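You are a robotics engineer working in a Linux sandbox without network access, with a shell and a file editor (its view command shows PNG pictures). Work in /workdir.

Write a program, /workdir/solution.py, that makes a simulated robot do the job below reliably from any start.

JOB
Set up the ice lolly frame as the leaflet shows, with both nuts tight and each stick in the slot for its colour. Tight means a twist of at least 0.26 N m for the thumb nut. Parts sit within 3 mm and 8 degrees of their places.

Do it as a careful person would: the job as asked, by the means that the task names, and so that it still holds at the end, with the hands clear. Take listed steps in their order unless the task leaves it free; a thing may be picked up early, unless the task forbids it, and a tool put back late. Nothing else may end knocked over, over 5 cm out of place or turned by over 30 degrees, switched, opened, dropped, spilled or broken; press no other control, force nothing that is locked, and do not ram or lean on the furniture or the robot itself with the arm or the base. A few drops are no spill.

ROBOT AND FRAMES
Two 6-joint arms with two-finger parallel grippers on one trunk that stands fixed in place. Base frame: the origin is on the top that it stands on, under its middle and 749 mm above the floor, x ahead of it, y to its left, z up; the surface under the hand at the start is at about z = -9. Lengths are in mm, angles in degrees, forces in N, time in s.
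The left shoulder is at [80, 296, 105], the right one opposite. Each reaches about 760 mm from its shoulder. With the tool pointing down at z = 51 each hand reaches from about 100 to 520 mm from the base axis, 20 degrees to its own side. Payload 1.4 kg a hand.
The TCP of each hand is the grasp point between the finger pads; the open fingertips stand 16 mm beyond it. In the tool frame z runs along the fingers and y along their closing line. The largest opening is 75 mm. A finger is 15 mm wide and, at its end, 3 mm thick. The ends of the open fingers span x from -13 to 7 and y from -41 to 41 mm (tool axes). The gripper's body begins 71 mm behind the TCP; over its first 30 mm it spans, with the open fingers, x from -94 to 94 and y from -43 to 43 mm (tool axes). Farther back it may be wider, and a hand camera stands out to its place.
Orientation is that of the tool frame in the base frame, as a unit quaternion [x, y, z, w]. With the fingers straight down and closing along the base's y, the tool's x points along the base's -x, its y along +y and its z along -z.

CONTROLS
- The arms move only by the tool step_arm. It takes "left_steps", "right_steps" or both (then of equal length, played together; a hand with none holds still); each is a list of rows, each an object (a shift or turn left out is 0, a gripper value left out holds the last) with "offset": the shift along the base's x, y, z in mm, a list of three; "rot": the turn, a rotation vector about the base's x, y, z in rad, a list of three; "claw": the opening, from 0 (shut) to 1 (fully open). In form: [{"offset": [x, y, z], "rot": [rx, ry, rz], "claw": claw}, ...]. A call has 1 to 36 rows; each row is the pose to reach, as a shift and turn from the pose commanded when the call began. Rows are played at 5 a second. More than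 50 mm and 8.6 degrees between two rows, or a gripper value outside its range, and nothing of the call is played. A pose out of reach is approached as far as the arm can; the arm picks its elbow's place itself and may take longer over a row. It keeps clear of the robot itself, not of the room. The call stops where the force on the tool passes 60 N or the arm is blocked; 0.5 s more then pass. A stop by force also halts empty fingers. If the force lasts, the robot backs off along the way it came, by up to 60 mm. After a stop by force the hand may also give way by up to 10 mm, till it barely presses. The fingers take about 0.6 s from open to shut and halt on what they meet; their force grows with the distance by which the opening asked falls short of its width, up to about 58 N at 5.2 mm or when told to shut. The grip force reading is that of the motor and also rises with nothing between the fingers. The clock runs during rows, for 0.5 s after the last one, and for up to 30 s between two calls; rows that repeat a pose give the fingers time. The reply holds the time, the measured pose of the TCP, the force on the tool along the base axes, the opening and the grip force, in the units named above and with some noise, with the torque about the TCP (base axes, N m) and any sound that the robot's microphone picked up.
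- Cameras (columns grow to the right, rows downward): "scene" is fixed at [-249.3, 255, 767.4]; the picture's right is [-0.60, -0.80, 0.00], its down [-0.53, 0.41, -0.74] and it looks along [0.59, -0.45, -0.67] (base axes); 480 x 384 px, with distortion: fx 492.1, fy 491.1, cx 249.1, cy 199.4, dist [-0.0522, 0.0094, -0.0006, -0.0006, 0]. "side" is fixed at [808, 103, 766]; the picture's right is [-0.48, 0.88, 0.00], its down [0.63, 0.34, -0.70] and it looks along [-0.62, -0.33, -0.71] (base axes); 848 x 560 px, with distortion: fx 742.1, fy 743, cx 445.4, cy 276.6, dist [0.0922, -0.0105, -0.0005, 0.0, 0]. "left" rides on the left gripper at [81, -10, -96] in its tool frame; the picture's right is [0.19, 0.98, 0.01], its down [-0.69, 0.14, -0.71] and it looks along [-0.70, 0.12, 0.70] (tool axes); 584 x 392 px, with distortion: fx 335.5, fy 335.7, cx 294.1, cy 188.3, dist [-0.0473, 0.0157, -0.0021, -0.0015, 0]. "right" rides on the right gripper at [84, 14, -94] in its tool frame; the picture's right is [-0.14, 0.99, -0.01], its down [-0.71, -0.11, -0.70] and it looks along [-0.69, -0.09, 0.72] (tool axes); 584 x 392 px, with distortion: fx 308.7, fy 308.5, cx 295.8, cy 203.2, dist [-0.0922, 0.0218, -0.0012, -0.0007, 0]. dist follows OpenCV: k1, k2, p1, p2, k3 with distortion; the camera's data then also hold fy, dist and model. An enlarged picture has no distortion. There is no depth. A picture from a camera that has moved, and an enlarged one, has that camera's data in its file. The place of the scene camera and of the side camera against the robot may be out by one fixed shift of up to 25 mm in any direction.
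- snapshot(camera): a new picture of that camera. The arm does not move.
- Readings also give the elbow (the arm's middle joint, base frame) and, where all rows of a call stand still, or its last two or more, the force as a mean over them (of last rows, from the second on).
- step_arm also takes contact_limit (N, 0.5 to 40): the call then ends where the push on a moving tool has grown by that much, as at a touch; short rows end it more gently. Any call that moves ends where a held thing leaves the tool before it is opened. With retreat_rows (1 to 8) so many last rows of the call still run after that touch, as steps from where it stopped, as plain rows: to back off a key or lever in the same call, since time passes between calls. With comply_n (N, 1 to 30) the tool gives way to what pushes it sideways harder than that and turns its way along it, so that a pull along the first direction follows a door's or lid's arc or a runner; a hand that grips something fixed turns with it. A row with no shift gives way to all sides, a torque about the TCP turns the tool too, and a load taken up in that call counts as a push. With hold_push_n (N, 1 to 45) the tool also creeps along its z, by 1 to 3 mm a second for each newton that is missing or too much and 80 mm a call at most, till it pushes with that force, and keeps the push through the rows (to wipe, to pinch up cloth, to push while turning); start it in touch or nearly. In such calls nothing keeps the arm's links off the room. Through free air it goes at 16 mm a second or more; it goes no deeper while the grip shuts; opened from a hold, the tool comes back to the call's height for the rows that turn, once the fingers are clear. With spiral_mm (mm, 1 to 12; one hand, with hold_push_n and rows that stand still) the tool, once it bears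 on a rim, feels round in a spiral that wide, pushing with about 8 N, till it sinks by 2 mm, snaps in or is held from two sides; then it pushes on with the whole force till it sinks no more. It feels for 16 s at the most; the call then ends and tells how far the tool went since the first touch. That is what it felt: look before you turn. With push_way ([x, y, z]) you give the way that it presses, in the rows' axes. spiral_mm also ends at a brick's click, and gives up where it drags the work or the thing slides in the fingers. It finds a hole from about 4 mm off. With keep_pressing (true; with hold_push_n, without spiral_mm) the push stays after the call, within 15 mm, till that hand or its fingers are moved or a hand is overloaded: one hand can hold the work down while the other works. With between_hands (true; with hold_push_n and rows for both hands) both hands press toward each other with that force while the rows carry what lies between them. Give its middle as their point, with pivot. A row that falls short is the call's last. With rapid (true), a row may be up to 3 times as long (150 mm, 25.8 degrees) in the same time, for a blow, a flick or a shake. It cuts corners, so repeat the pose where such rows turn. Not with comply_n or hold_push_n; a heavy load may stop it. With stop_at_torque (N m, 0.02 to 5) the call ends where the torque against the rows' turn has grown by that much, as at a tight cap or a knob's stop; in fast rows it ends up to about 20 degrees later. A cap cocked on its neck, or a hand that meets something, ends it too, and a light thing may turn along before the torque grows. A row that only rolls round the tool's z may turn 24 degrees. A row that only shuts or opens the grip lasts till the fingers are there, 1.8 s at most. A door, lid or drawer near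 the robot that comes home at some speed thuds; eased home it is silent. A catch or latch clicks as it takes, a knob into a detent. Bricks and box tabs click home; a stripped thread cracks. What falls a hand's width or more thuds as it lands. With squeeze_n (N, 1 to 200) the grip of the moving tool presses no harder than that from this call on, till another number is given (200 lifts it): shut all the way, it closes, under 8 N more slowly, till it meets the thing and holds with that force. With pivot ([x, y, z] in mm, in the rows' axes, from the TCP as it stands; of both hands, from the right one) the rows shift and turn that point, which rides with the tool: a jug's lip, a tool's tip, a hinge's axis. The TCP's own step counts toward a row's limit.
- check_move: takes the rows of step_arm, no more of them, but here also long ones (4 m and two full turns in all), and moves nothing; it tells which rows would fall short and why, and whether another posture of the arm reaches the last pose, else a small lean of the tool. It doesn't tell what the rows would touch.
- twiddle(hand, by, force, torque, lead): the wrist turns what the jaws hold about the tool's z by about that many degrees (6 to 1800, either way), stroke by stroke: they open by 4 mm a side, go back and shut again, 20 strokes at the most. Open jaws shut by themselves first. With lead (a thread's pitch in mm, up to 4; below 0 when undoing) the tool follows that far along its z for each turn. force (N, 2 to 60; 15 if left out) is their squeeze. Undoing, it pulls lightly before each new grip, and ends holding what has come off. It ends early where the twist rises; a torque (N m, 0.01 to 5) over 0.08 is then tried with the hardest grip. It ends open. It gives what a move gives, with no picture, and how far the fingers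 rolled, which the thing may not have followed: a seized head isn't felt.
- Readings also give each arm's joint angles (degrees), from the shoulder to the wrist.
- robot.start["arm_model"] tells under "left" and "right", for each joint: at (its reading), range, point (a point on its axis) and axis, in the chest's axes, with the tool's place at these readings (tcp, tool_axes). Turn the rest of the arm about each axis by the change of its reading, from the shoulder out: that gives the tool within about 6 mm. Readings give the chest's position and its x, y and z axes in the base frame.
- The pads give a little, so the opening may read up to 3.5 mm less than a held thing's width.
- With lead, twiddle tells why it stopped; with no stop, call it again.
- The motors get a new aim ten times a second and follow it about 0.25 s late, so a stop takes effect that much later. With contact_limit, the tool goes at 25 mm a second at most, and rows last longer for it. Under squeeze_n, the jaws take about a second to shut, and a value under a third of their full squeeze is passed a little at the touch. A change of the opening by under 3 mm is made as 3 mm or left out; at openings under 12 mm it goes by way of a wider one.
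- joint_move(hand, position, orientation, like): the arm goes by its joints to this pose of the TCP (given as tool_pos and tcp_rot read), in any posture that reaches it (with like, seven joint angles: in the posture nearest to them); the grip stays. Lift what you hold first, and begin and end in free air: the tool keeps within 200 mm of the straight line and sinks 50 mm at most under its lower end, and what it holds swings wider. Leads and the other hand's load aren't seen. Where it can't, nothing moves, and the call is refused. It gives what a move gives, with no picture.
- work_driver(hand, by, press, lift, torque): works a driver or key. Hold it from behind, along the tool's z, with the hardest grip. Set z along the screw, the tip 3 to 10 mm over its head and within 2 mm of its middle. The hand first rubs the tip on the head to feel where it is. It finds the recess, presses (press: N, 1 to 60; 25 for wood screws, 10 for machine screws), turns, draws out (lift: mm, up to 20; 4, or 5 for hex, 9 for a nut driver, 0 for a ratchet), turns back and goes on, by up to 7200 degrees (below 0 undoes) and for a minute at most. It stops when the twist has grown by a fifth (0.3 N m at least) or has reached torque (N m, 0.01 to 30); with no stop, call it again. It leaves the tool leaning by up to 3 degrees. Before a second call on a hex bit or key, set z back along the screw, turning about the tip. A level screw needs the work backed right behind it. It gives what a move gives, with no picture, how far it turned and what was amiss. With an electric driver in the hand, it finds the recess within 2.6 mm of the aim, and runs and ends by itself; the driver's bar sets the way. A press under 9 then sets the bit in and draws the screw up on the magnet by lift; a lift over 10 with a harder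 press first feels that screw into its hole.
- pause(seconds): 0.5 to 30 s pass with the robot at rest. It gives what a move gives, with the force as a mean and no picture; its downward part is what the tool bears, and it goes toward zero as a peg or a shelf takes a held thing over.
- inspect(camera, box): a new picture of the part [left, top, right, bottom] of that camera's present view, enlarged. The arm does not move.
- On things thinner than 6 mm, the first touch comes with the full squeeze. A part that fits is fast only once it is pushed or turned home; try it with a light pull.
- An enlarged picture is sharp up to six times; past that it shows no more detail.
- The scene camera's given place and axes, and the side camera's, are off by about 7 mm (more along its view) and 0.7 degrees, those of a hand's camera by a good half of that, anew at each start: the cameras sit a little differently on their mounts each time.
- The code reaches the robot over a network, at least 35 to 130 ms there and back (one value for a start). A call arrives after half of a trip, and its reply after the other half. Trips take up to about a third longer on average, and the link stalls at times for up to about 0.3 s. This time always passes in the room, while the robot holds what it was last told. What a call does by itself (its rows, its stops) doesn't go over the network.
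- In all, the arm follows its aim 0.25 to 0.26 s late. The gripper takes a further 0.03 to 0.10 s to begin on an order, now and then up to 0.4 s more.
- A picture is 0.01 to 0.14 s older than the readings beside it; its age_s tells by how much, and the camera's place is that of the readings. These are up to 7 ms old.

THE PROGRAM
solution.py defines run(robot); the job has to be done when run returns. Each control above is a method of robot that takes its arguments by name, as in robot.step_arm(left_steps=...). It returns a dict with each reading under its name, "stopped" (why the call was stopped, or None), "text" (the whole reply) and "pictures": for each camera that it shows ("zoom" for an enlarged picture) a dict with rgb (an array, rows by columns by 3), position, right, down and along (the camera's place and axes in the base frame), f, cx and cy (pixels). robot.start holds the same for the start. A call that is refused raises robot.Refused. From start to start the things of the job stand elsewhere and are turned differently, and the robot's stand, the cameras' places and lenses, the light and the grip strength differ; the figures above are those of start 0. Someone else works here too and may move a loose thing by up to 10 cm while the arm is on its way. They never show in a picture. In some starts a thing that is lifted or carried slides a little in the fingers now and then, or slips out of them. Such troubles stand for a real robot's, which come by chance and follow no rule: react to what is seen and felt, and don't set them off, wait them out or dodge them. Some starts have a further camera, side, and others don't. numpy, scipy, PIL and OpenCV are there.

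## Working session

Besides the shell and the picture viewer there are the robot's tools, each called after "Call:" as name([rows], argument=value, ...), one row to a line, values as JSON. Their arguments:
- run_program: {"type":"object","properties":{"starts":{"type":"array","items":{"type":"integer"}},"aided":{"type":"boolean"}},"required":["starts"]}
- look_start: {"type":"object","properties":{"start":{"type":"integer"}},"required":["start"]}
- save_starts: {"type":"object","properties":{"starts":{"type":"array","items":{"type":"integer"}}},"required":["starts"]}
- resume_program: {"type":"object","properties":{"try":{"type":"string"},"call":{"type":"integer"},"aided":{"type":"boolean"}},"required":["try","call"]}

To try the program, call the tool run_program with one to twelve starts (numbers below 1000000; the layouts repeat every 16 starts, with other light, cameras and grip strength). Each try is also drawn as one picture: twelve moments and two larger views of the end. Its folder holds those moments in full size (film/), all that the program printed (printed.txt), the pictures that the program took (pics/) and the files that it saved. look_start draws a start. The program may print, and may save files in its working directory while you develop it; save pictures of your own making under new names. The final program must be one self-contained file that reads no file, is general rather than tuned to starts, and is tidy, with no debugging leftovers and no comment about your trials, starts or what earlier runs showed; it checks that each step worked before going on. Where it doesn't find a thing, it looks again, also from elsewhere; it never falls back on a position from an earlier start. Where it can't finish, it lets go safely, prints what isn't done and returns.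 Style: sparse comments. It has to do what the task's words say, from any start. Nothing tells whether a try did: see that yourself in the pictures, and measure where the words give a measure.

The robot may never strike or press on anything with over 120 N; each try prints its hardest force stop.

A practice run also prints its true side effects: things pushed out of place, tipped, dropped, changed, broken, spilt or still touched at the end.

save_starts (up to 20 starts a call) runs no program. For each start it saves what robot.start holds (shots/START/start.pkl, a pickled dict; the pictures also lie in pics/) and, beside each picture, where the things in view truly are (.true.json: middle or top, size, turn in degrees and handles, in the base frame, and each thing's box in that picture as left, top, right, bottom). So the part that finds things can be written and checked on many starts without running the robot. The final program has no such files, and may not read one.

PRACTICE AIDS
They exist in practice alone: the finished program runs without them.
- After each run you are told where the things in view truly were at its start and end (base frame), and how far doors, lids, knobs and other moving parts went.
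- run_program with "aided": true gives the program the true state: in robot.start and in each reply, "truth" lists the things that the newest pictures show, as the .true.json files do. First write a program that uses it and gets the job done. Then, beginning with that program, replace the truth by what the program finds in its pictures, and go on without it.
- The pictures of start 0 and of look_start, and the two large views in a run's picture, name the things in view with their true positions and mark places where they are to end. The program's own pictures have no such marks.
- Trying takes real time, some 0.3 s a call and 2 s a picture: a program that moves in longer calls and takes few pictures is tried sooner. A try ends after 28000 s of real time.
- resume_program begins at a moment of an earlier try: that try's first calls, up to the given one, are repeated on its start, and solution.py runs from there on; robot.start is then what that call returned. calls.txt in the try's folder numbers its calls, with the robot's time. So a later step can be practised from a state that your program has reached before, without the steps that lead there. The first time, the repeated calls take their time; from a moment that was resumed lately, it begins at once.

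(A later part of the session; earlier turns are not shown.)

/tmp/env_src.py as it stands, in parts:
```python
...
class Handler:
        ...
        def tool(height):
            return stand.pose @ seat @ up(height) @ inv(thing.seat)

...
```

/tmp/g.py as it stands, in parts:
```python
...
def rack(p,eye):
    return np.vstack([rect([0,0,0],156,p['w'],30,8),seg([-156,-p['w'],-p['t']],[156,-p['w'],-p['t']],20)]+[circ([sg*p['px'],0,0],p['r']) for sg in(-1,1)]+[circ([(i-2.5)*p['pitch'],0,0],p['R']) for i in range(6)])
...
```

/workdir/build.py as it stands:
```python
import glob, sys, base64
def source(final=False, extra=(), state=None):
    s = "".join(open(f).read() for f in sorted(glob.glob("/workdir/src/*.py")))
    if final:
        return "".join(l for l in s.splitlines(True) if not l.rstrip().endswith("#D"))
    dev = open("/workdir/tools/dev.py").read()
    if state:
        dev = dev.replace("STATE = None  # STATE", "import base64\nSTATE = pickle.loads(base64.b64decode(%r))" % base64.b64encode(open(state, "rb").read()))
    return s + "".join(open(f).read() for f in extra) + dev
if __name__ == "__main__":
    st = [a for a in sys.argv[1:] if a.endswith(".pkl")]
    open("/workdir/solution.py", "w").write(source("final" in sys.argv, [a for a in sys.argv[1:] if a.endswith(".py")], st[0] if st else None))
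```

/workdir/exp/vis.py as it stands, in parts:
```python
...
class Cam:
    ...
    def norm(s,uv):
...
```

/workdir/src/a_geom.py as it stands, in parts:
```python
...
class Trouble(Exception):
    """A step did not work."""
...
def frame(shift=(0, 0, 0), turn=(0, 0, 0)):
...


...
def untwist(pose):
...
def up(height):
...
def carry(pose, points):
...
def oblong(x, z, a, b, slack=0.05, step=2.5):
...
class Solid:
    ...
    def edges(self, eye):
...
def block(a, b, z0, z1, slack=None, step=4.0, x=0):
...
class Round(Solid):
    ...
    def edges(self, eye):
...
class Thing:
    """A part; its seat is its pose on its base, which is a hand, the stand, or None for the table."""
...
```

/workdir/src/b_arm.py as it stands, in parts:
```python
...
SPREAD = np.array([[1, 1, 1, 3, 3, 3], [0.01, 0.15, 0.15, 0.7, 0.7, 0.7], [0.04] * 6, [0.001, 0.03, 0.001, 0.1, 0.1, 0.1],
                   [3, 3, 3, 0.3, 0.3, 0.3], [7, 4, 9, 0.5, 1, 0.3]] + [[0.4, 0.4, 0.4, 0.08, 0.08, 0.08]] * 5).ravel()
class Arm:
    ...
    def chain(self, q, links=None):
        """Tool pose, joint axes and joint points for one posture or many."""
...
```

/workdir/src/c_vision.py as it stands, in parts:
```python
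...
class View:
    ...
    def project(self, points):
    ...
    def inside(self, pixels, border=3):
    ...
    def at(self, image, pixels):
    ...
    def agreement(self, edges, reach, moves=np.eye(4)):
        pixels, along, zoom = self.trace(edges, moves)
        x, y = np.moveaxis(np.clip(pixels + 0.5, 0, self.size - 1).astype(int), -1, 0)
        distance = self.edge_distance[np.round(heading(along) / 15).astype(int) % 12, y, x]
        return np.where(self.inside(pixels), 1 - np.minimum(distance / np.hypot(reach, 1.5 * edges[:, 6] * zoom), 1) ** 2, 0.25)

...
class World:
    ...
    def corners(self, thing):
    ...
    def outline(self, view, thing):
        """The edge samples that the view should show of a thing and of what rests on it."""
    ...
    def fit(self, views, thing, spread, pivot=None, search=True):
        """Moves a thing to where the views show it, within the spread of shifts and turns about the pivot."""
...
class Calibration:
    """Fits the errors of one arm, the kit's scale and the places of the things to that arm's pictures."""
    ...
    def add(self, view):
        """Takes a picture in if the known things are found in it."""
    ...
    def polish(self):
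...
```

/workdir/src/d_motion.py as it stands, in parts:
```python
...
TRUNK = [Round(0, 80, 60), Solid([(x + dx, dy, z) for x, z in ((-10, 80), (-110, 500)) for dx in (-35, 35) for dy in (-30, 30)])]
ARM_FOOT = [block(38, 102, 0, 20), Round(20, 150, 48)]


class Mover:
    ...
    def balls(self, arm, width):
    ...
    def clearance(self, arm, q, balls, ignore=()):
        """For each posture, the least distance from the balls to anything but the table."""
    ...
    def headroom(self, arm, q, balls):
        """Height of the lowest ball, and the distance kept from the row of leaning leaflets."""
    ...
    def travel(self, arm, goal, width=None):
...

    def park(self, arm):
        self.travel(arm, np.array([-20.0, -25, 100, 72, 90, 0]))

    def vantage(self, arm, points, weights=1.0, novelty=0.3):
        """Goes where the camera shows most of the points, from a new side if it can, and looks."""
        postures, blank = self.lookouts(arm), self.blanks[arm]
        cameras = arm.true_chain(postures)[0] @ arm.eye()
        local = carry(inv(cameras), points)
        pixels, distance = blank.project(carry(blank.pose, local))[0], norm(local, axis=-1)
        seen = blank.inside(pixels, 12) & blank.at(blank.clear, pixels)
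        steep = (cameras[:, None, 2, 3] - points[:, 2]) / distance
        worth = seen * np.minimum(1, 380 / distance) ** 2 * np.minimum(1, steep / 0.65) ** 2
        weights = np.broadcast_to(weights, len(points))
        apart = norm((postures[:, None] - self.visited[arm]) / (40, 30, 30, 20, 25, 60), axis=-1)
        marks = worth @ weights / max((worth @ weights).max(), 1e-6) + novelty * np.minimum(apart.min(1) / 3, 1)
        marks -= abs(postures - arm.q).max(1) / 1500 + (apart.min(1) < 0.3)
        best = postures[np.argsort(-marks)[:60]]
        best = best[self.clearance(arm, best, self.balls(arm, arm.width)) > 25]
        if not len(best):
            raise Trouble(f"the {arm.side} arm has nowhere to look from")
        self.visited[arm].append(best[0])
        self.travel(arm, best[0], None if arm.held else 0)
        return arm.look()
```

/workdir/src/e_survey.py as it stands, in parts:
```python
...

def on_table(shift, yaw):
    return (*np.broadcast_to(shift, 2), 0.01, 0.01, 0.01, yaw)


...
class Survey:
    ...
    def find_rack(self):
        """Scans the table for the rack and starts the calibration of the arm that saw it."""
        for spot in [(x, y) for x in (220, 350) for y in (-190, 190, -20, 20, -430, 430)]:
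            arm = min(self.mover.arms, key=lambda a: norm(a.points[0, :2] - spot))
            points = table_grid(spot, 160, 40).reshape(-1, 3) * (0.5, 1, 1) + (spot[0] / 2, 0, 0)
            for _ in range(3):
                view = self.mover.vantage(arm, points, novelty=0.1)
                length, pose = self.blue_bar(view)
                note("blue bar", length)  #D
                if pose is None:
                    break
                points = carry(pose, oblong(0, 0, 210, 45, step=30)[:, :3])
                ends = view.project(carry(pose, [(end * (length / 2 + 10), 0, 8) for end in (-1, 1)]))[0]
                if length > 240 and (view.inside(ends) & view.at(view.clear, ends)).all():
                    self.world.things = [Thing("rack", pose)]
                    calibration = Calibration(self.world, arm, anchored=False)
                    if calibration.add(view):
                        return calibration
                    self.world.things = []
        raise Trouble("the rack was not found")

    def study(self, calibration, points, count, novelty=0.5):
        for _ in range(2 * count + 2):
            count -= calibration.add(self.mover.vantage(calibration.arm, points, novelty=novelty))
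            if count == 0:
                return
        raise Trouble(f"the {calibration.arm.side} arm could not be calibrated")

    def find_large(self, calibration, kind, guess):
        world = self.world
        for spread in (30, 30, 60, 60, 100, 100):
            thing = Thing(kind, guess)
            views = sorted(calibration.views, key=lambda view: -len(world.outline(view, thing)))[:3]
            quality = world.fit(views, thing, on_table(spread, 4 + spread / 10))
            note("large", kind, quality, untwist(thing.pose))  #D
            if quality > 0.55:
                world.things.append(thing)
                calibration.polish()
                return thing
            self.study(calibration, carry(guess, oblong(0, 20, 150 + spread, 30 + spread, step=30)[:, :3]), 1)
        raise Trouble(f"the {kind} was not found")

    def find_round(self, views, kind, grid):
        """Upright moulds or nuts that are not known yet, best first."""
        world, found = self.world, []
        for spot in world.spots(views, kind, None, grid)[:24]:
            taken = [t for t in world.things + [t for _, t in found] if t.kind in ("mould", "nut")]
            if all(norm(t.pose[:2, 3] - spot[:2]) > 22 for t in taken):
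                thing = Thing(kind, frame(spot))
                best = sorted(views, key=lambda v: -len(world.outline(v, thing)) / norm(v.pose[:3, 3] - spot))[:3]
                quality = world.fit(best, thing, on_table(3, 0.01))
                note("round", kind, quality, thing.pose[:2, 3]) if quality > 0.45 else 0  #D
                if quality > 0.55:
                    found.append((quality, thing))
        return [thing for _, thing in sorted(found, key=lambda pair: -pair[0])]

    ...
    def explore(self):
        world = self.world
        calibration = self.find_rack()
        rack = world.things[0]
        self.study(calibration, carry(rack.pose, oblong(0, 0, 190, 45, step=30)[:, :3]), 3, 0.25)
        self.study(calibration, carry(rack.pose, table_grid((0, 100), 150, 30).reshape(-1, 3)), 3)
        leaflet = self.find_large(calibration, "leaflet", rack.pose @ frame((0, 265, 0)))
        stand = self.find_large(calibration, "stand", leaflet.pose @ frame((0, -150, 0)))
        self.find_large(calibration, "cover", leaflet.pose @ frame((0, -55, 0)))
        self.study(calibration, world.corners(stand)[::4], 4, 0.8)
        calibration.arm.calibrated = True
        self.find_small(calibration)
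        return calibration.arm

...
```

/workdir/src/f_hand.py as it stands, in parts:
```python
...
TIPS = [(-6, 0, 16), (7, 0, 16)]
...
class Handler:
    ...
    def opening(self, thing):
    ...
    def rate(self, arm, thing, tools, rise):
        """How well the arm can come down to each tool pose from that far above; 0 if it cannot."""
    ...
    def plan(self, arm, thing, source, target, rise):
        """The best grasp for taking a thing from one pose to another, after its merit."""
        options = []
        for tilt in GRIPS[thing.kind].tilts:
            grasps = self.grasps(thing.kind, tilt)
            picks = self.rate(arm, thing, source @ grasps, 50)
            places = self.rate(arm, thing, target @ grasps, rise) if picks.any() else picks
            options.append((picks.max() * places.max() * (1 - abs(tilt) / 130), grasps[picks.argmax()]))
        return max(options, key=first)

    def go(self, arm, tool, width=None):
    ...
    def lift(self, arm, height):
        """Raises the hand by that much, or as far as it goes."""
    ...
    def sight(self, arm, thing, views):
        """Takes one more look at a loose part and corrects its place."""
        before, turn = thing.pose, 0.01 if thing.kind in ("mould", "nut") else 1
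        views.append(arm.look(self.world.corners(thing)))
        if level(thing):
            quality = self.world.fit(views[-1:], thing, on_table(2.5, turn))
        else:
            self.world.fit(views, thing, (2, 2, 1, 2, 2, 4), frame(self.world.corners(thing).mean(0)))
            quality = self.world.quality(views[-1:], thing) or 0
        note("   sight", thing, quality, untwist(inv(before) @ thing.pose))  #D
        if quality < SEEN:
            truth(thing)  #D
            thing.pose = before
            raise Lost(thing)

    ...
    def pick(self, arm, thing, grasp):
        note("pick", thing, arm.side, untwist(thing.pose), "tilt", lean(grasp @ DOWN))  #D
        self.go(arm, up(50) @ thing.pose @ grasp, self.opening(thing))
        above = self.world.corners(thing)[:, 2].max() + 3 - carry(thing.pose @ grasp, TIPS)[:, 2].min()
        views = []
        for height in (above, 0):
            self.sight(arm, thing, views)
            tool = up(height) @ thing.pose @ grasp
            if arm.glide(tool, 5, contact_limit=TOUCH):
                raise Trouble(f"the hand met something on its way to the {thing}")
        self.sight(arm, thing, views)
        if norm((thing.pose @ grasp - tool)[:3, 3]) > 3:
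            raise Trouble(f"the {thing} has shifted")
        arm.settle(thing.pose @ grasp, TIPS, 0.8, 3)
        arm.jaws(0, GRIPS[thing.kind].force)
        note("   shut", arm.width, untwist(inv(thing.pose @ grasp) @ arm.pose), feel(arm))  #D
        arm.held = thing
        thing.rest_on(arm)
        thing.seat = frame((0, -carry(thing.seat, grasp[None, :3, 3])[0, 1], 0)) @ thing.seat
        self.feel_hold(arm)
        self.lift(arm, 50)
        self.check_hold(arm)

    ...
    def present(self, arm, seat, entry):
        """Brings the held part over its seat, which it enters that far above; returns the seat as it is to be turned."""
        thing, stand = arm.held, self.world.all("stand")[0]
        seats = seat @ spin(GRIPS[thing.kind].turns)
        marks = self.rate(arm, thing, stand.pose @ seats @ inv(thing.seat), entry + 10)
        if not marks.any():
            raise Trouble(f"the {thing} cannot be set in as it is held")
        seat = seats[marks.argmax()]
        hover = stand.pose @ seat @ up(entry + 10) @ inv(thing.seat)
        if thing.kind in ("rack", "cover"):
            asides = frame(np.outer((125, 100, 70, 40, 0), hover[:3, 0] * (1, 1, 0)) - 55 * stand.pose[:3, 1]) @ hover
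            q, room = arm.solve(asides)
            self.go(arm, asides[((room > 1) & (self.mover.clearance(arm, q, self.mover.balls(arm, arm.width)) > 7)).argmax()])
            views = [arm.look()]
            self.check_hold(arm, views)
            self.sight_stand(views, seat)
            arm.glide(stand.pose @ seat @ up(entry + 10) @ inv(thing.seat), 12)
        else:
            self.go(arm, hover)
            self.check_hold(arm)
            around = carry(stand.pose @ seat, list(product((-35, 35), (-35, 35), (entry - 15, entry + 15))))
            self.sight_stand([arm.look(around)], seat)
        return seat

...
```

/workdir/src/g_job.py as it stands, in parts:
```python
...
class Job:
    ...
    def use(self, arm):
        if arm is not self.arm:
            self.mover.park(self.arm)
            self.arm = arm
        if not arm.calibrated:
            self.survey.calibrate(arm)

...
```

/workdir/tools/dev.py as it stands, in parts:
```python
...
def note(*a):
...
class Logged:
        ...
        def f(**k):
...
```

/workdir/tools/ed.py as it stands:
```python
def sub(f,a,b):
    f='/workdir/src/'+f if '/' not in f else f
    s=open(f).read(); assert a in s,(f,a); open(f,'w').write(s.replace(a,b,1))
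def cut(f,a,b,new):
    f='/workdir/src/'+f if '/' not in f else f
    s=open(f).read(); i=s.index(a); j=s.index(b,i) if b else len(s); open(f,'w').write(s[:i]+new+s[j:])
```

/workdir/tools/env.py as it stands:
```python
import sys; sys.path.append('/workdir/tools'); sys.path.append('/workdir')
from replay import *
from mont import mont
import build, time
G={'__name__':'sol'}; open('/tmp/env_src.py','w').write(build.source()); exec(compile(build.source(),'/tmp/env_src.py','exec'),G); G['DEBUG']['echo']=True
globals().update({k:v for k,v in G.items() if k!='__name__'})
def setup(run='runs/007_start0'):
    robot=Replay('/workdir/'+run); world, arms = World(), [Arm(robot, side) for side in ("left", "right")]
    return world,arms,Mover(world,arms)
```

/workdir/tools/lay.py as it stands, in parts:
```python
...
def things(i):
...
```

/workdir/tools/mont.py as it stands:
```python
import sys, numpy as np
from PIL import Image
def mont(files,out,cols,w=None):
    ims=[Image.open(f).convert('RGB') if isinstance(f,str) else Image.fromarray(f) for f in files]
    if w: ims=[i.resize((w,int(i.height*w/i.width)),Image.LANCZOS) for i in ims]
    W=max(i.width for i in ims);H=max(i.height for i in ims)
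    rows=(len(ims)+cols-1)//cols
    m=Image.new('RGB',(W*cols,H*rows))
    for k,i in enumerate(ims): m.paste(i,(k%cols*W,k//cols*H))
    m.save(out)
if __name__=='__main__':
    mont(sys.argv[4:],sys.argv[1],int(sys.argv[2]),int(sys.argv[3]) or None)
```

```bash
cd /workdir && cat > tools/n.sh <<'E'
#!/bin/bash
# n.sh RUN from to : notes between calls, without the survey chatter
awk -v a=${2:-0} -v b=${3:-99999} '$1+0>=a && $1+0<=b && $1 ~ /^[0-9]+$/' /workdir/runs/$1/notes.txt | grep -v "calib view\|round \|  at \|  cal \|CHECKP" | sed -E 's/  +/ /g; s/\[ /[/g; s/ \]/]/g; s/stand \[\(.*//' | cut -c1-${4:-170}
E
chmod +x tools/n.sh; tools/n.sh 009_start0 46; tools/n.sh 009_start1 55; tools/n.sh 009_start2 200; tools/n.sh 009_start4 | tr '\n' ';'
```

```text
46 stick red stick 0.61 [231.5 -452.85 5.79 -0.12 0.54 94.16]
46 stick red stick 0.57 [264.96 -451.2 5.79 -0.01 0.51 90.75]
46 stick green stick 0.55 [298.25 -450.13 5.79 -0.81 0.38 92.46]
46 stick green stick 0.60 [330.51 -447.22 5.79 0.53 -0.28 91.56]
46 stick yellow stick 0.59 [362.95 -443.9 5.79 1.88 -1.29 94.18]
46 stick yellow stick 0.60 [396.29 -444.58 5.79 0.06 -0.48 96.82]
46 scale 0.9655 301.23
49 leaflet ['green', 'yellow', 'red', 'red', 'yellow', 'green'] [0.16 0.37 0.37 0.4 0.4 0.22]
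49 STEP Step(kind='rack', colour=None, x=0, z=64, entry=114.4) [0.0, 0.89]
49 pick rack right [198.93 -229.55 0. 0. 0. -84.14] tilt 0.00
51 sight rack 0.94 [-0.93 0.05 0. 0. 0.01 0.06]
53 sight rack 0.94 [0.96 0.22 -0. -0. -0. -0.23]
55 sight rack 0.94 [0.17 0.36 -0. 0. -0. -0.06]
56 settle 1 [-0.27 -0.08 0.17 -0.25 -0.08 0.15]
57 shut 46.00 [-0.21 -0.75 0.06 -0.11 0.1 0.05] [-0.68 -0.02 0.09 0.01 0.02 0.02]
59 hold rack 46.00 0.91 [-0.17 0.15 -0.15 -0.23 -0.04 -0.08] [0.16 0.05 0.21 0.33 0.08 0.04]
62 hold rack 46.00 0.90 [0.21 -0.48 0.12 0.56 -0.03 -0.01] [0.16 0.06 0.21 0.34 0.08 0.04]
62 stand 0.97 [0. -0.3 0. -0. 0. 0.02] [2. 0.26 0.3 0.05 0.05 0.22]
65 hold rack 46.00 0.90 [-0.14 0.13 -0.14 0.29 0.03 -0.03] [0.16 0.06 0.21 0.34 0.08 0.04]
69 settle 3 [-0.3 -0.03 -0. 0.08 -0.03 0.84]
71 hold rack 46.00 0.91 [-0.31 0.04 0.17 -0.01 0.02 0.01] [0.16 0.06 0.21 0.34 0.08 0.04]
71 entered 0 [-138.56 -0.28 -6.51 137.56 0.09 -7.82] [-0.3 0.2 -1.4 0.04 0.04 -0.04]
72 stopped right stopped in row 6 (right hand): the held thing left the tool; the commanded pose is now the measured one
72 TROUBLE Lost rack
77 again rack 120 10 [0.96]
83 close 0.92 [517.1 -271.07 3.15 0.08 1.58 91.8]
83 TRUE mould rack [348.0, -218.0, 58.0] 91.00 tilt 0 off [-169.2 53. 50.] 
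83 STEP Step(kind='rack', colour=None, x=0, z=64, entry=114.4) [0.0, 0.0]
83 TROUBLE Trouble the rack cannot be reached
84 STEP Step(kind='rack', colour=None, x=0, z=64, entry=114.4) [0.0, 0.0]
84 TROUBLE Trouble the rack cannot be reached
84 STEP Step(kind='rack', colour=None, x=0, z=64, entry=114.4) [0.0, 0.0]
84 TROUBLE Trouble the rack cannot be reached
84 Traceback (most recent call last):
84 real 203.56 cpu 35.51
59 scale 0.9658 301.33
62 leaflet ['red', 'red', 'red', 'red', 'red', 'red'] [0. 0. 0. 0. 0. 0.]
65 leaflet ['red', 'red', 'red', 'red', 'red', 'red'] [0. 0. 0. 0. 0. 0.]
68 leaflet ['red', 'red', 'red', 'red', 'red', 'red'] [0. 0. 0. 0. 0. 0.]
71 leaflet ['red', 'red', 'red', 'red', 'red', 'red'] [0. 0. 0. 0. 0. 0.]
74 leaflet ['red', 'red', 'red', 'red', 'red', 'red'] [0. 0. 0. 0. 0. 0.]
74 Traceback (most recent call last):
74 real 182.89 cpu 36.01
202 again mould 120 9 [0.72, 0.72]
208 close 0.81 [310.16 114.72 -1.39 -0.33 0.1 4.77]
208 TRUE lolly mould [318.0, 113.0, 40.0] -81.00 tilt 0 off [7.7 -2.1 1.4] 
208 STEP Step(kind='mould', colour=None, x=np.float64(-105.0), z=14, entry=74) [0.0, 0.19]
208 pick mould right [310.16 114.72 -0. 0. 0. 4.77] tilt 52.00
210 sight mould 0.47 [-2.15 -1.08 -0. -0. -0. 0.]
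210 TRUE lolly mould [318.0, 113.0, 40.0] -81.00 tilt 0 off [9.9 -0.5 0.] 
210 TROUBLE Lost mould
215 again mould 120 9 [0.8, 0.8]
221 close 0.65 [308.7 115.31 -0.66 -0.35 0.19 7.23]
221 TRUE lolly mould [318.0, 113.0, 40.0] -81.00 tilt 0 off [9.1 -2.7 0.7] 
221 STEP Step(kind='mould', colour=None, x=np.float64(-105.0), z=14, entry=74) [0.0, 0.17]
221 pick mould right [308.7 115.31 -0. 0. 0. 7.23] tilt 52.00
223 sight mould 0.48 [-1.29 -1.7 -0. -0. 0. -0.]
223 TRUE lolly mould [318.0, 113.0, 40.0] -81.00 tilt 0 off [10.4 -0.5 0.] 
223 TROUBLE Lost mould
228 again mould 120 7 [0.72, 0.73]
234 close 0.78 [308.05 114.88 -0.26 -0.24 0.22 6.61]
234 TRUE lolly mould [318.0, 113.0, 40.0] -81.00 tilt 0 off [9.7 -2.2 0.3] 
234 STEP Step(kind='mould', colour=None, x=np.float64(-105.0), z=14, entry=74) [0.04, 0.21]
234 pick mould right [308.05 114.88 -0. 0. 0. 6.61] tilt 52.00
236 sight mould 0.40 [-2.05 -1.32 -0. -0. 0. 0.]
236 TRUE lolly mould [318.0, 113.0, 40.0] -81.00 tilt 0 off [11.8 -0.3 0.] 
236 TROUBLE Lost mould
241 again mould 120 6 [0.71, 0.71]
247 close 0.80 [308.58 114.74 0.73 -0.11 0.16 7.65]
247 TRUE lolly mould [318.0, 113.0, 40.0] -81.00 tilt 0 off [9.3 -1.9 -0.7] 
247 Traceback (most recent call last):
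247 real 517.46 cpu 63.00
8 blue bar 261.01;10 blue bar 235.41;12 blue bar 219.76;14 blue bar 0;16 blue bar 0;18 blue bar 0;20 blue bar 0;22 blue bar 0;24 blue bar 0;26 blue bar 0;28 blue bar 110.21;30 blue bar 200.81;33 blue bar 217.20;35 blue bar 0;37 blue bar 0;39 blue bar 0;39 Traceback (most recent call last):;39 real 66.62 cpu 2.39;
```

```bash
cd /workdir && export OMP_NUM_THREADS=1 && tools/n.sh 009_start1 0 40; tools/n.sh 009_start2 50 200 | grep -v "settle\|TRUE\|shut\|STEP" | head -70; python3 tools/show.py 009_start4:8r,10r,12r 009_start2:210,223,208
```

```text
8 blue bar 305.43
10 blue bar 271.28
12 blue bar 297.21
24 large leaflet 0.71 [488.02 -295.46 0. 0. -0. -86.92]
24 large stand 0.35 [444.21 -299.11 -0. 0. 0. -89.59]
28 large stand 0.69 [337.61 -178.46 0. 0. -0. -87.86]
28 large cover 0.62 [440.4 -217.55 0. 0. -0. -88.28]
51 sight rack 0.91 [0.18 0.44 -0. -0. -0. -0.16]
53 sight rack 0.90 [0.43 0.34 0. -0. 0. -0.11]
57 hold rack 49.70 0.88 [-0.01 0.16 0.08 0.13 0.19 -0.16] [0.18 0.07 0.24 0.32 0.11 0.05]
60 hold rack 49.70 0.88 [0.42 0.43 0.24 0.29 0.11 0.17] [0.19 0.08 0.24 0.33 0.1 0.06]
60 stand 0.96 [-0. -0.43 0. -0. -0. -0.13] [2. 0.24 0.3 0.05 0.05 0.19]
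63 hold rack 49.70 0.88 [-0.14 -0.15 0.35 -0.07 -0.08 -0.] [0.19 0.08 0.25 0.31 0.11 0.05]
73 hold rack 49.70 0.88 [0.16 -0.02 -0.46 0.21 0.05 0.04] [0.19 0.08 0.25 0.32 0.11 0.05]
73 entered 0 [-149.52 0.9 -7.14 147.47 0.2 -8.56] [-2.1 -1. -2.6 0.03 0. 0.03]
74 down [1.48 0.39 1.16 0.01 -0.71 0.06] [1.8 -1.4 3.1 0.41 0.14 0.09]
77 seated 0.89 [0.21 0.52 -0.26 0.32 0.22 -0.1]
77 pick mould right [185.77 18.77 -0. -0. 0. -6.19] tilt 20.00
79 sight mould 0.90 [-0.8 0.08 0. -0. -0. -0.]
81 sight mould 0.85 [-0.05 -0.24 -0. -0. 0. -0.]
83 sight mould 0.81 [0.53 -0.25 -0. 0. 0. -0.]
87 hold mould 32.90 0.85 [-0.46 0.38 -0.04 0.12 0.36 -0.04] [0.2 0.08 0.24 0.26 0.16 0.66]
89 hold mould 32.90 0.87 [-0.02 0.31 0.39 -0.11 0.11 0.04] [0.2 0.07 0.23 0.26 0.16 0.66]
90 stand 0.60 [-0.84 -0.45 0.14 0. 0.01 0.25] [0.09 0.19 0.22 0.05 0.05 0.14]
92 hold mould 32.90 0.86 [0.3 -0.01 0.04 0.1 0.02 -0.04] [0.19 0.07 0.23 0.26 0.16 0.66]
96 hold mould 32.90 0.86 [-0.05 0.33 0.28 -0.07 -0.03 0.03] [0.21 0.08 0.25 0.26 0.17 0.66]
96 entered 0 [-1.03 -1.28 -7.61 -1.03 -1.28 -7.61] [2.2 0.2 0.5 -0.05 0. 0.01]
97 down [-0.57 -0.76 0.57 -0.11 0.01 0.02] [0.4 -0.3 0.9 -0.05 0.01 0.01]
100 seated 0.97 [-0.27 -0.78 0.41 -0.18 -0.01 0.02]
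100 pick mould right [142.43 82.27 -0. -0. 0. -5.79] tilt 20.00
102 sight mould 0.87 [0.41 0.24 -0. 0. -0. -0.]
104 sight mould 0.80 [-0.64 -0.57 -0. -0. 0. 0.]
106 sight mould 0.80 [-0.22 -0.3 -0. -0. -0. 0.]
109 hold mould 32.40 0.88 [-1. 0.64 0.4 0.29 0.57 -0.11] [0.21 0.08 0.25 0.26 0.17 0.66]
111 hold mould 32.40 0.89 [0.06 0.04 0.56 0. 0.07 -0.] [0.2 0.08 0.24 0.26 0.16 0.66]
112 stand 0.74 [-0.47 -0.28 0.48 0.04 0.02 -0.51] [0.1 0.14 0.17 0.05 0.05 0.06]
114 hold mould 32.40 0.86 [-0.06 0.06 -0.14 -0.06 -0.01 0.02] [0.2 0.08 0.25 0.26 0.17 0.66]
118 hold mould 32.40 0.89 [0.21 -0.07 0.1 0.08 0.04 -0.03] [0.21 0.08 0.25 0.26 0.17 0.66]
118 entered 0 [-1.35 -0.98 -7.22 -1.35 -0.98 -7.22] [1.5 0.5 0.9 -0.01 0.01 0.]
119 down [0.3 0.06 0.44 0.02 -0.23 -0.13] [0.3 -1. 0.9 0.01 0.04 -0.01]
122 seated 0.91 [-0.06 -0.12 0.02 -0.23 0.09 -0.]
122 pick mould right [273.31 24.85 -0. -0. 0. -6.39] tilt 20.00
124 sight mould 0.86 [-0.61 -0.45 -0. -0. -0. 0.]
126 sight mould 0.86 [0.14 -0.02 -0. -0. 0. 0.]
128 sight mould 0.81 [0.15 0.02 -0. 0. 0. 0.]
132 hold mould 33.40 0.91 [-1. 0.48 0.61 0.8 0.34 -0.3] [0.2 0.07 0.24 0.26 0.16 0.66]
134 hold mould 33.40 0.87 [-0.24 0.26 -0.08 -0.04 0.13 0.01] [0.2 0.07 0.24 0.26 0.16 0.66]
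135 stand 0.84 [-0.45 0.23 0.32 0.02 0.02 0.16] [0.08 0.14 0.16 0.05 0.05 0.06]
137 hold mould 33.40 0.83 [0.16 -0.08 -0.44 -0.01 0. 0.01] [0.2 0.07 0.24 0.26 0.16 0.66]
141 hold mould 33.40 0.85 [0.37 0.07 0.41 -0.02 -0.03 0.] [0.2 0.07 0.25 0.26 0.17 0.66]
141 entered 0 [-0.76 -1.47 -7.63 -0.76 -1.47 -7.63] [2.6 0.9 1.8 -0.03 0.02 0.]
142 down [-0.42 -1.15 0.24 -0.07 0.23 -0.15] [0.4 0.5 0.9 0.02 -0.01 0.02]
145 seated 0.96 [-0.12 -0.76 0.02 -0.2 0. -0.]
145 pick mould right [341.77 47.18 -0. -0. 0. 5.64] tilt 20.00
147 sight mould 0.79 [-0.14 -0.04 -0. 0. -0. -0.]
149 sight mould 0.76 [-0.06 0.11 -0. -0. -0. -0.]
151 sight mould 0.76 [-0.84 0.21 -0. -0. 0. 0.]
155 hold mould 33.40 0.91 [-0.67 0.73 0.94 1.03 0.32 -0.39] [0.2 0.07 0.24 0.26 0.17 0.66]
157 hold mould 33.40 0.88 [-0.03 -0.18 0.2 0.04 0.11 -0.01] [0.2 0.08 0.24 0.26 0.17 0.66]
158 stand 0.73 [-0.54 -0.49 0.2 0.03 -0.01 -0.39] [0.16 0.09 0.17 0.05 0.05 0.06]
160 hold mould 33.40 0.82 [0.33 0.37 -0.43 -0.01 -0.1 -0.01] [0.2 0.08 0.24 0.26 0.17 0.66]
164 hold mould 33.40 0.85 [-0.17 -0.11 0. -0.03 0.01 0.01] [0.21 0.08 0.25 0.26 0.17 0.66]
164 entered 0 [-1.29 -0.05 -7.01 -1.29 -0.05 -7.01] [1.6 0. 1.8 -0.03 0. 0.]
165 down [-0.1 -0.12 0.26 -0.09 -0. 0.17] [2.5 0.9 2.1 -0.02 0.05 0.]
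168 seated 0.93 [-0.3 -0.06 0.12 -0.16 0.18 -0.]
168 pick mould right [201.13 116.05 -0. -0. 0. -6.43] tilt 30.00
170 sight mould 0.87 [-0.02 -0.03 0. 0. -0. -0.]
172 sight mould 0.87 [0.07 -0. -0. -0. -0. 0.]
174 sight mould 0.78 [0.24 -0.12 -0. -0. 0. -0.]
178 hold mould 32.20 0.89 [-0.07 0.8 1.13 0.31 -0.47 0.19] [0.13 0.06 0.16 0.55 0.43 0.65]
181 hold mould 32.20 0.88 [0.07 -0.22 -0.09 0.1 0.06 0.06] [0.13 0.05 0.16 0.55 0.44 0.65]
182 stand 0.94 [0.29 -1.08 -0.03 -0.01 -0. 0.43] [0.11 0.13 0.29 0.05 0.05 0.19]
184 hold mould 32.20 0.89 [0.19 0.18 0.01 0.02 -0.09 0.02] [0.13 0.05 0.16 0.55 0.44 0.65]
189 hold mould 32.20 0.89 [0.2 0.23 0.18 -0.03 0.07 -0.01] [0.13 0.05 0.16 0.55 0.44 0.65]
189 entered 0 [-0.81 0.72 -7.34 -0.81 0.72 -7.34] [1.1 -0.7 0.5 0. 0.04 0.02]
190 down [-0.19 -0.5 0.11 -0.3 -0.04 0.16] [-0.3 0.6 1.3 -0.02 -0.01 -0.02]
193 seated 0.92 [-0.81 0.58 0.18 0.17 0.27 -0.01]
```

View /tmp/a.png

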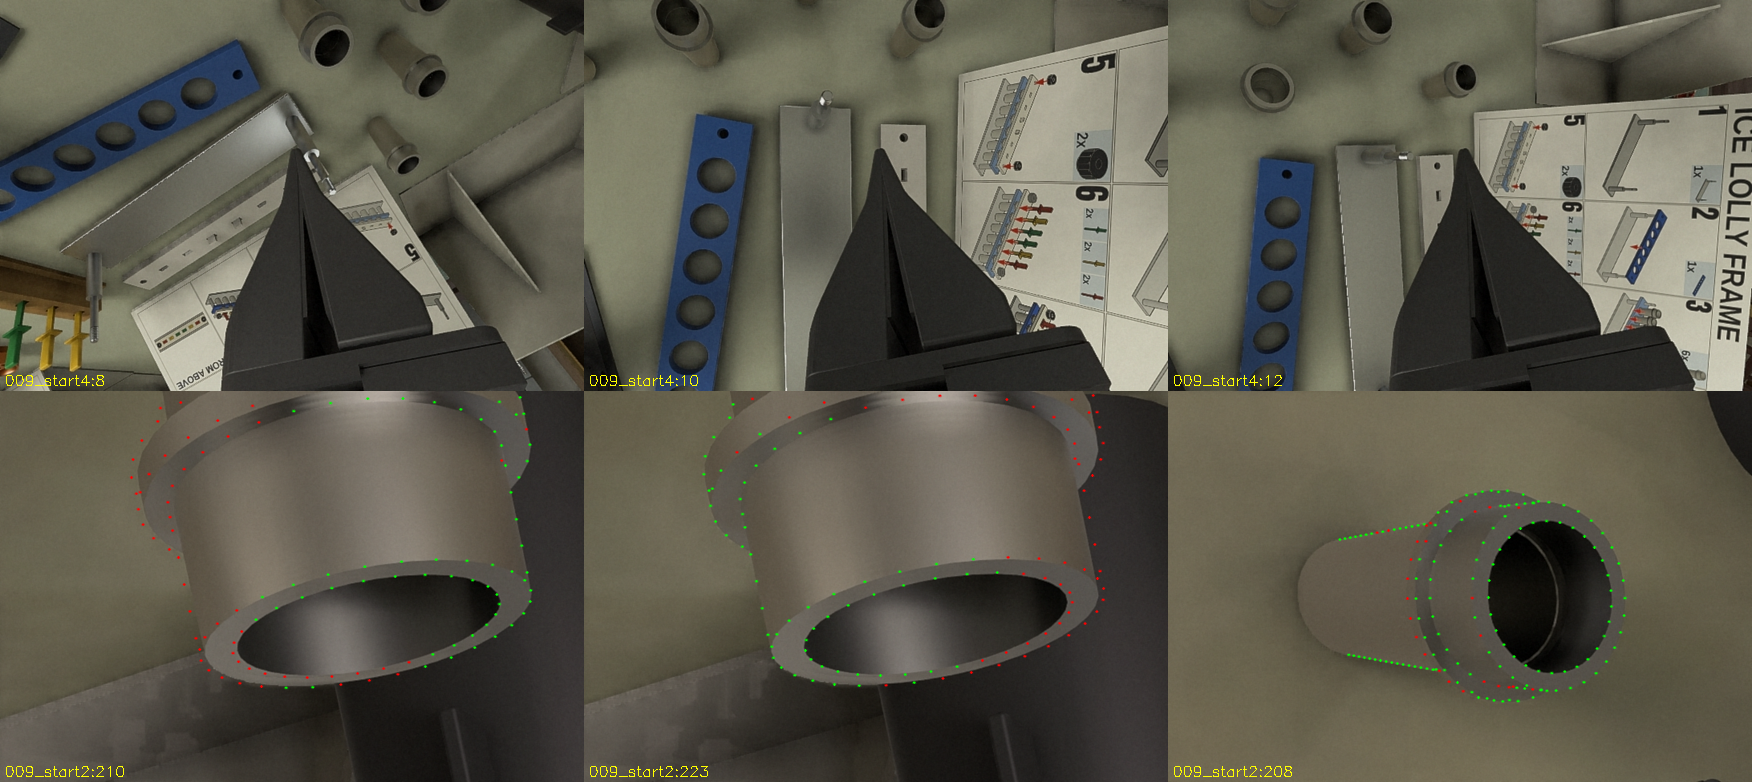

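```bash
cd /workdir && export OMP_NUM_THREADS=1 && python3 - <<'E'
import sys; sys.path.append('/workdir/tools')
from ed import *
cut('e_survey.py','                points = carry(pose, oblong(0, 0, 210','    def study(','''                points = carry(pose, oblong(0, 0, 210, 45, step=30)[:, :3])
                ends = view.project(carry(pose, [(end * (length / 2 + 10), 0, 8) for end in (-1, 1)]))[0]
                shown = view.inside(ends) & view.at(view.clear, ends)
                if length > 200 and shown.any():
                    self.world.things = [Thing("rack", pose @ frame((shown @ (-1, 1) * (length / 2 - 156), 0, 0)))]
                    calibration = Calibration(self.world, arm, anchored=False)
                    if calibration.add(view) and calibration.add(self.mover.vantage(arm, points)):
                        return calibration
                    self.world.things, self.world.scale, arm.errors = [], 1.0, 0 * SPREAD
        raise Trouble("the rack was not found")

''')
cut('e_survey.py','    def find_large(','    def find_round(','''    def find_large(self, calibration, kind, guess):
        world, pitch = self.world, 100.6 if kind == "leaflet" else 42 * self.world.scale
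        for spread in (30, 30, 60, 60, 100, 100):
            thing, fits = Thing(kind, guess), []
            views = sorted(calibration.views, key=lambda view: -len(world.outline(view, thing)))[:5]
            world.fit(views[:3], thing, on_table(spread, 4 + spread / 10))
            # The patterns repeat, so the neighbouring matches are tried too.
            for thing.pose in thing.pose @ frame(np.outer((0, -1, 1), (pitch, 0, 0))):
                fits.append((world.fit(views, thing, on_table((8, 3), 1)), thing.pose))
            quality, thing.pose = max(fits, key=first)
            note("large", kind, np.array([f[0] for f in fits]), untwist(thing.pose))  #D
            if quality > (0.55 if kind == "stand" else 0.66):
                world.things.append(thing)
                calibration.polish()
                return thing
            self.study(calibration, carry(guess, oblong(0, 20, 150 + spread, 30 + spread, step=30)[:, :3]), 1)
        raise Trouble(f"the {kind} was not found")

''')
sub('e_survey.py','''        rack = world.things[0]
        self.study(calibration, carry(rack.pose, oblong(0, 0, 190, 45, step=30)[:, :3]), 3, 0.25)''','''        rack = world.things[0]
        self.study(calibration, carry(rack.pose, oblong(0, 0, 190, 45, step=30)[:, :3]), 2, 0.25)''')
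sub('e_survey.py','''def on_table(shift, yaw):
    return (*np.broadcast_to(shift, 2), 0.01, 0.01, 0.01, yaw)''','''def on_table(shift, yaw, height=0.01):
    return (*np.broadcast_to(shift, 2), height, 0.01, 0.01, yaw)''')
sub('e_survey.py','''            arm = min(self.mover.arms, key=lambda a: norm(a.points[0, :2] - spot))
''','''            arm = min(self.mover.arms, key=lambda a: norm(a.points[0, :2] - spot))
            self.mover.make_way(arm)
''')
cut('d_motion.py','    def park(','    def vantage(','''    def park(self, arm):
        if abs(arm.aim - PARKED).max() > 1:
            self.travel(arm, PARKED)

    def make_way(self, arm):
        self.park(next(a for a in self.arms if a is not arm))

''')
sub('d_motion.py','''ARM_FOOT = [block(38, 102, 0, 20), Round(20, 150, 48)]
''','''ARM_FOOT = [block(38, 102, 0, 20), Round(20, 150, 48)]
PARKED = np.array([-50.0, -30, 95, 80, 90, 0])
''')
sub('g_job.py','''        if arm is not self.arm:
            self.mover.park(self.arm)
            self.arm = arm
''','''        self.mover.make_way(arm)
        self.arm = arm
''')
sub('f_hand.py','on_table(2.5, turn))','on_table(2.5, turn, 0.6))')
sub('f_hand.py','''            picks = self.rate(arm, thing, source @ grasps, 50)''','''            picks = self.rate(arm, thing, source @ grasps, 45)''')
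sub('f_hand.py','''        self.go(arm, up(50) @ thing.pose @ grasp, self.opening(thing))
        above = self.world.corners(thing)[:, 2].max() + 3 - carry(thing.pose @ grasp, TIPS)[:, 2].min()
''','''        tool = thing.pose @ grasp
        above = self.world.corners(thing)[:, 2].max() + 3 - carry(tool, TIPS)[:, 2].min()
        self.go(arm, up(max(above + 10, 45 + 30 * min(tool[2, 0], 0))) @ tool, self.opening(thing))
''')
sub('f_hand.py','self.lift(arm, 50)','self.lift(arm, 45)')
E
cat > /tmp/t5.py <<'E'
import sys; sys.path.append('/workdir/tools')
from env import *
world,arms,mover=setup()
for a in arms:
    T,_,p=a.chain(PARKED); print(T[:3,3],T[:3,2],p[2],mover.headroom(a,PARKED[None],mover.balls(a,0)), mover.clearance(a,PARKED[None],mover.balls(a,0)))
E
python3 /tmp/t5.py; ls runs/009_start2/*.pkl; python3 tools/show.py 009_start2:60,73,90,112,158,77
```

```text
[179.86 442.94 269.51] [ 0.37  0.44 -0.82] [-11.99 214.23 333.73] (array([252.39]), array([241.97])) [30.]
[ 179.85 -442.73  269.52] [ 0.37 -0.44 -0.82] [ -12.02 -214.02  333.68] (array([252.4]), array([241.98])) [30.]
runs/009_start2/log.pkl
runs/009_start2/state_100.pkl
runs/009_start2/state_122.pkl
runs/009_start2/state_145.pkl
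runs/009_start2/state_168.pkl
runs/009_start2/state_193.pkl
runs/009_start2/state_208.pkl
runs/009_start2/state_221.pkl
runs/009_start2/state_234.pkl
runs/009_start2/state_47.pkl
runs/009_start2/state_77.pkl
```

View /tmp/a.png

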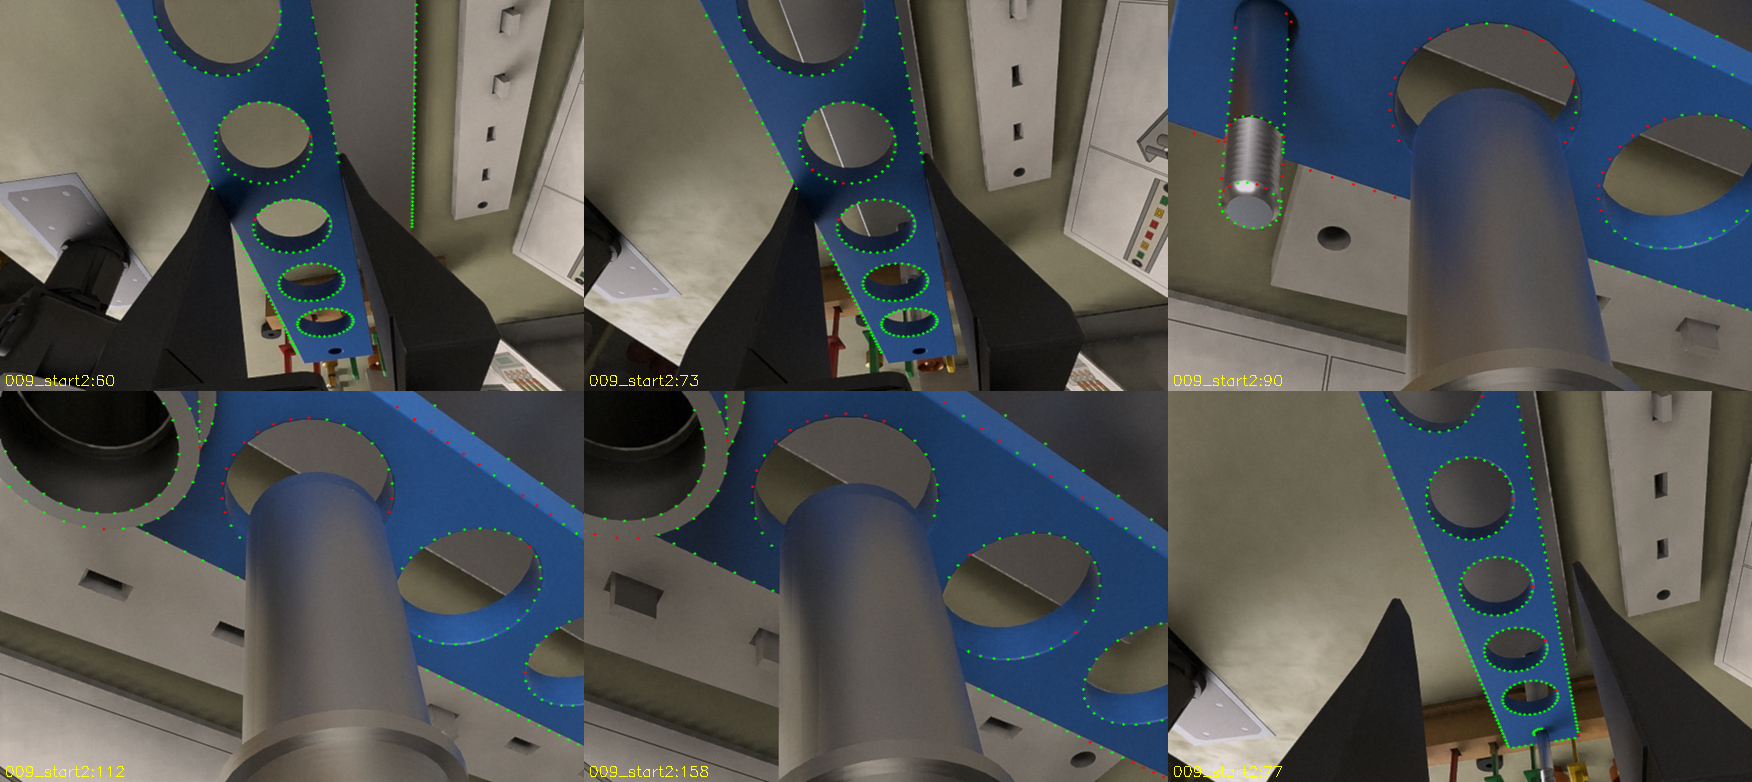

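```bash
cd /workdir && python3 - <<'E'
import sys; sys.path.append('/workdir/tools')
from ed import *
sub('c_vision.py','np.hypot(reach, 1.5 * edges[:, 6] * zoom), 1) ** 2, 0.25)','np.hypot(reach, (0.45 + edges[:, 6]) * zoom), 1) ** 2, 0.25)')
sub('f_hand.py','np.outer((125, 100, 70, 40, 0), hover','np.outer((130, -160, 105, -135, 0), hover')
E
python3 build.py runs/009_start2/state_193.pkl
```

```text
(no output)
```

Call:
resume_program(try="009_start2", call=193, aided=true)

```text
start 2: the program ran to its end; ended at 529 s after 160 calls; force stops 0; side effects: lolly guide is still touched; picture: runs/010_start2/film.png
truly, at the start (base frame, mm): mould stand middle [353.0, -184.0, 59.0], turned -85.0 degrees; mould rack middle [215.0, -189.0, 5.0], turned -75.0 degrees; slotted cover middle [442.0, -134.0, 5.0], turned -82.0 degrees; lolly mould middle [194.0, 17.0, 40.0], turned -78.0 degrees; green stick middle [322.0, -409.0, 58.0], turned -84.0 degrees; lolly mould middle [151.0, 81.0, 40.0], turned -85.0 degrees; yellow stick middle [390.0, -402.0, 58.0], turned -84.0 degrees; lolly mould middle [282.0, 22.0, 40.0], turned -96.0 degrees; red stick middle [252.0, -416.0, 58.0], turned -84.0 degrees; lolly mould middle [210.0, 114.0, 40.0], turned -73.0 degrees; red stick middle [285.0, -412.0, 58.0], turned -84.0 degrees; lolly mould middle [350.0, 44.0, 40.0], turned -88.0 degrees; yellow stick middle [428.0, -399.0, 58.0], turned -84.0 degrees; lolly mould middle [318.0, 113.0, 40.0], turned -81.0 degrees; green stick middle [355.0, -406.0, 58.0], turned -84.0 degrees; thumb nut middle [219.0, -489.0, 8.0], turned -82.0 degrees
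truly, at the end (base frame, mm): mould stand middle [353.0, -184.0, 59.0], turned -85.0 degrees; mould rack middle [352.0, -184.0, 71.0], turned 95.0 degrees; slotted cover middle [350.0, -183.0, 123.0], turned -84.0 degrees; lolly mould middle [361.0, -293.0, 54.0], turned -127.0 degrees; green stick middle [322.0, -409.0, 58.0], turned -84.0 degrees; lolly mould middle [358.0, -250.0, 54.0], turned -94.0 degrees; yellow stick middle [390.0, -402.0, 58.0], turned -84.0 degrees; lolly mould middle [353.0, -206.0, 54.0], turned -114.0 degrees; red stick middle [252.0, -416.0, 58.0], turned -84.0 degrees; lolly mould middle [346.0, -119.0, 54.0], turned 19.0 degrees; red stick middle [285.0, -412.0, 58.0], turned -84.0 degrees; lolly mould middle [350.0, -163.0, 54.0], turned -69.0 degrees; yellow stick middle [428.0, -399.0, 58.0], turned -84.0 degrees; lolly mould middle [343.0, -76.0, 54.0], turned -93.0 degrees; green stick middle [355.0, -406.0, 58.0], turned -84.0 degrees; thumb nut middle [219.0, -489.0, 8.0], turned -82.0 degrees
EXC <run_path>.Trouble: the cover does not go in
```

```bash
cd /workdir && export OMP_NUM_THREADS=1 && tools/n.sh 010_start2 22 70 | grep -v TRUE; tools/n.sh 010_start2 70 | grep "entered\|real"; python3 tools/show.py 010_start2:41,52,63
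```

```text
22 settle 1 [0.64 0.06 -0.75 0.64 0.06 -0.75]
24 hold mould 33.40 0.81 [0.22 -0.21 0.42 0.01 -0.14 -0.] [0.29 0.16 0.42 0.57 0.53 0.45]
24 entered 0 [-1.19 -0.9 -7.66 -1.19 -0.9 -7.66] [1.2 0.3 0.9 -0.01 0.02 -0.02]
25 down [0.86 1.04 1.35 0.45 -0.29 -0.04] [0.8 0.6 2.2 -0.01 -0.01 0.02]
28 seated 0.97 [-0.19 1.43 0.15 -0.19 0.07 -0.09]
28 STEP Step(kind='cover', colour=None, x=0, z=91, entry=114.4) [0.0, 0.66]
28 pick cover right [434.28 -130.53 0. 0. -0.01 -81.33] tilt 0.00
30 sight cover 0.92 [0.63 1.41 0.53 -0.01 0.01 -0.25]
32 sight cover 0.92 [-0.24 -0.22 -0.69 -0. 0. 0.04]
34 sight cover 0.88 [-0.45 -0. 0.24 0. -0. 0.01]
35 settle 1 [0.91 0.05 -0.97 0.92 0.05 -0.95]
36 shut 49.50 [0.16 -0.87 -0.76 0.03 -0.11 -0.02] [1.17 0.7 1.98 -0.09 -0.1 0.03]
38 hold cover 49.50 0.86 [-0.45 0.62 0.72 0.69 0.01 0.07] [0.14 0.05 0.18 0.4 0.09 0.04]
40 hold cover 49.50 0.86 [-0.26 -0.19 -0.57 0.07 -0.01 -0.06] [0.13 0.05 0.17 0.41 0.09 0.04]
40 stand 0.72 [-1.86 -0.79 -0.11 -0.01 0.01 1.57] [0.13 0.45 0.28 0.05 0.05 0.18]
43 hold cover 49.50 0.86 [0.15 -0.01 -0.09 0.18 -0.03 0.09] [0.13 0.05 0.17 0.41 0.09 0.04]
52 settle 7 [0.11 0.15 0.48 0.65 0.21 -0.42]
54 hold cover 49.50 0.86 [0.2 0.19 0.3 0.04 1.57 0.04] [0.13 0.05 0.17 0.4 0.07 0.04]
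54 entered 0 [-150.1 -0.24 -0.52 146.68 -0.86 -12.06] [1.3 -0.7 1.2 0.27 0.02 -0.01]
56 hold cover 49.50 0.87 [-0.18 -0.14 0.17 0. -0.02 -0.05] [0.13 0.05 0.17 0.39 0.07 0.04]
63 settle 6 [0.29 0.68 0.21 0.03 0.65 -0.71]
65 hold cover 49.50 0.86 [0.17 0.01 -0.29 -0.01 1.34 0.05] [0.13 0.05 0.17 0.37 0.07 0.05]
65 entered 1 [-149.88 -1.02 -0.98 146.96 -0.47 -10.45] [-1.9 -2.8 -1.1 0.26 0.02 0.03]
67 hold cover 49.50 0.87 [-0.23 0.21 0.18 -0.31 0.11 -0.06] [0.13 0.05 0.17 0.36 0.06 0.05]
75 entered 2 [-149.76 0.45 -0.46 147.05 -0.81 -10.72] [2.8 -0.2 1.8 0.29 0.01 0.01]
85 entered 3 [-149.63 -0.34 -0.35 147.12 -0.19 -12.36] [1.7 -1. 2.1 0.26 0.04 0.]
95 entered 4 [-150.03 1.62 -0.1 146.96 -0.58 -0.63] [-2.1 -1.8 -1.9 0.09 -0.04 -0.05]
104 entered 5 [-146.62 -1.23 0.18 150.37 -0.57 0.18] [-4.1 -1.5 -2.6 0. -0.03 -0.01]
113 entered 6 [-149.85 -0.69 -0.3 146.92 0.04 -11.63] [0.9 -0.6 2.4 0.3 -0.02 -0.01]
121 entered 7 [-149.6 -1.59 -0.32 147.23 -0.07 -10.22] [0.8 -0.5 1.2 0.3 0.02 0.01]
133 entered 8 [-149.68 -0.33 -0.33 147.13 -1.12 -10.72] [3.3 0.1 3.1 0.32 0.04 0.]
142 entered 9 [-149.48 -2.18 -0.12 147.33 -0.8 -10.44] [2.6 -0.8 2.8 0.38 0.01 0.01]
150 entered 10 [-150.15 -1.71 -0.16 146.63 -0.43 -11.38] [4.2 -0.1 4.6 0.51 0.09 -0.01]
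160 entered 11 [-149.7 0.1 -0.36 147.29 -0.6 -0.51] [-3.5 -1.6 -2.2 0.05 0.03 0.]
160 real 242.31 cpu 14.22
```

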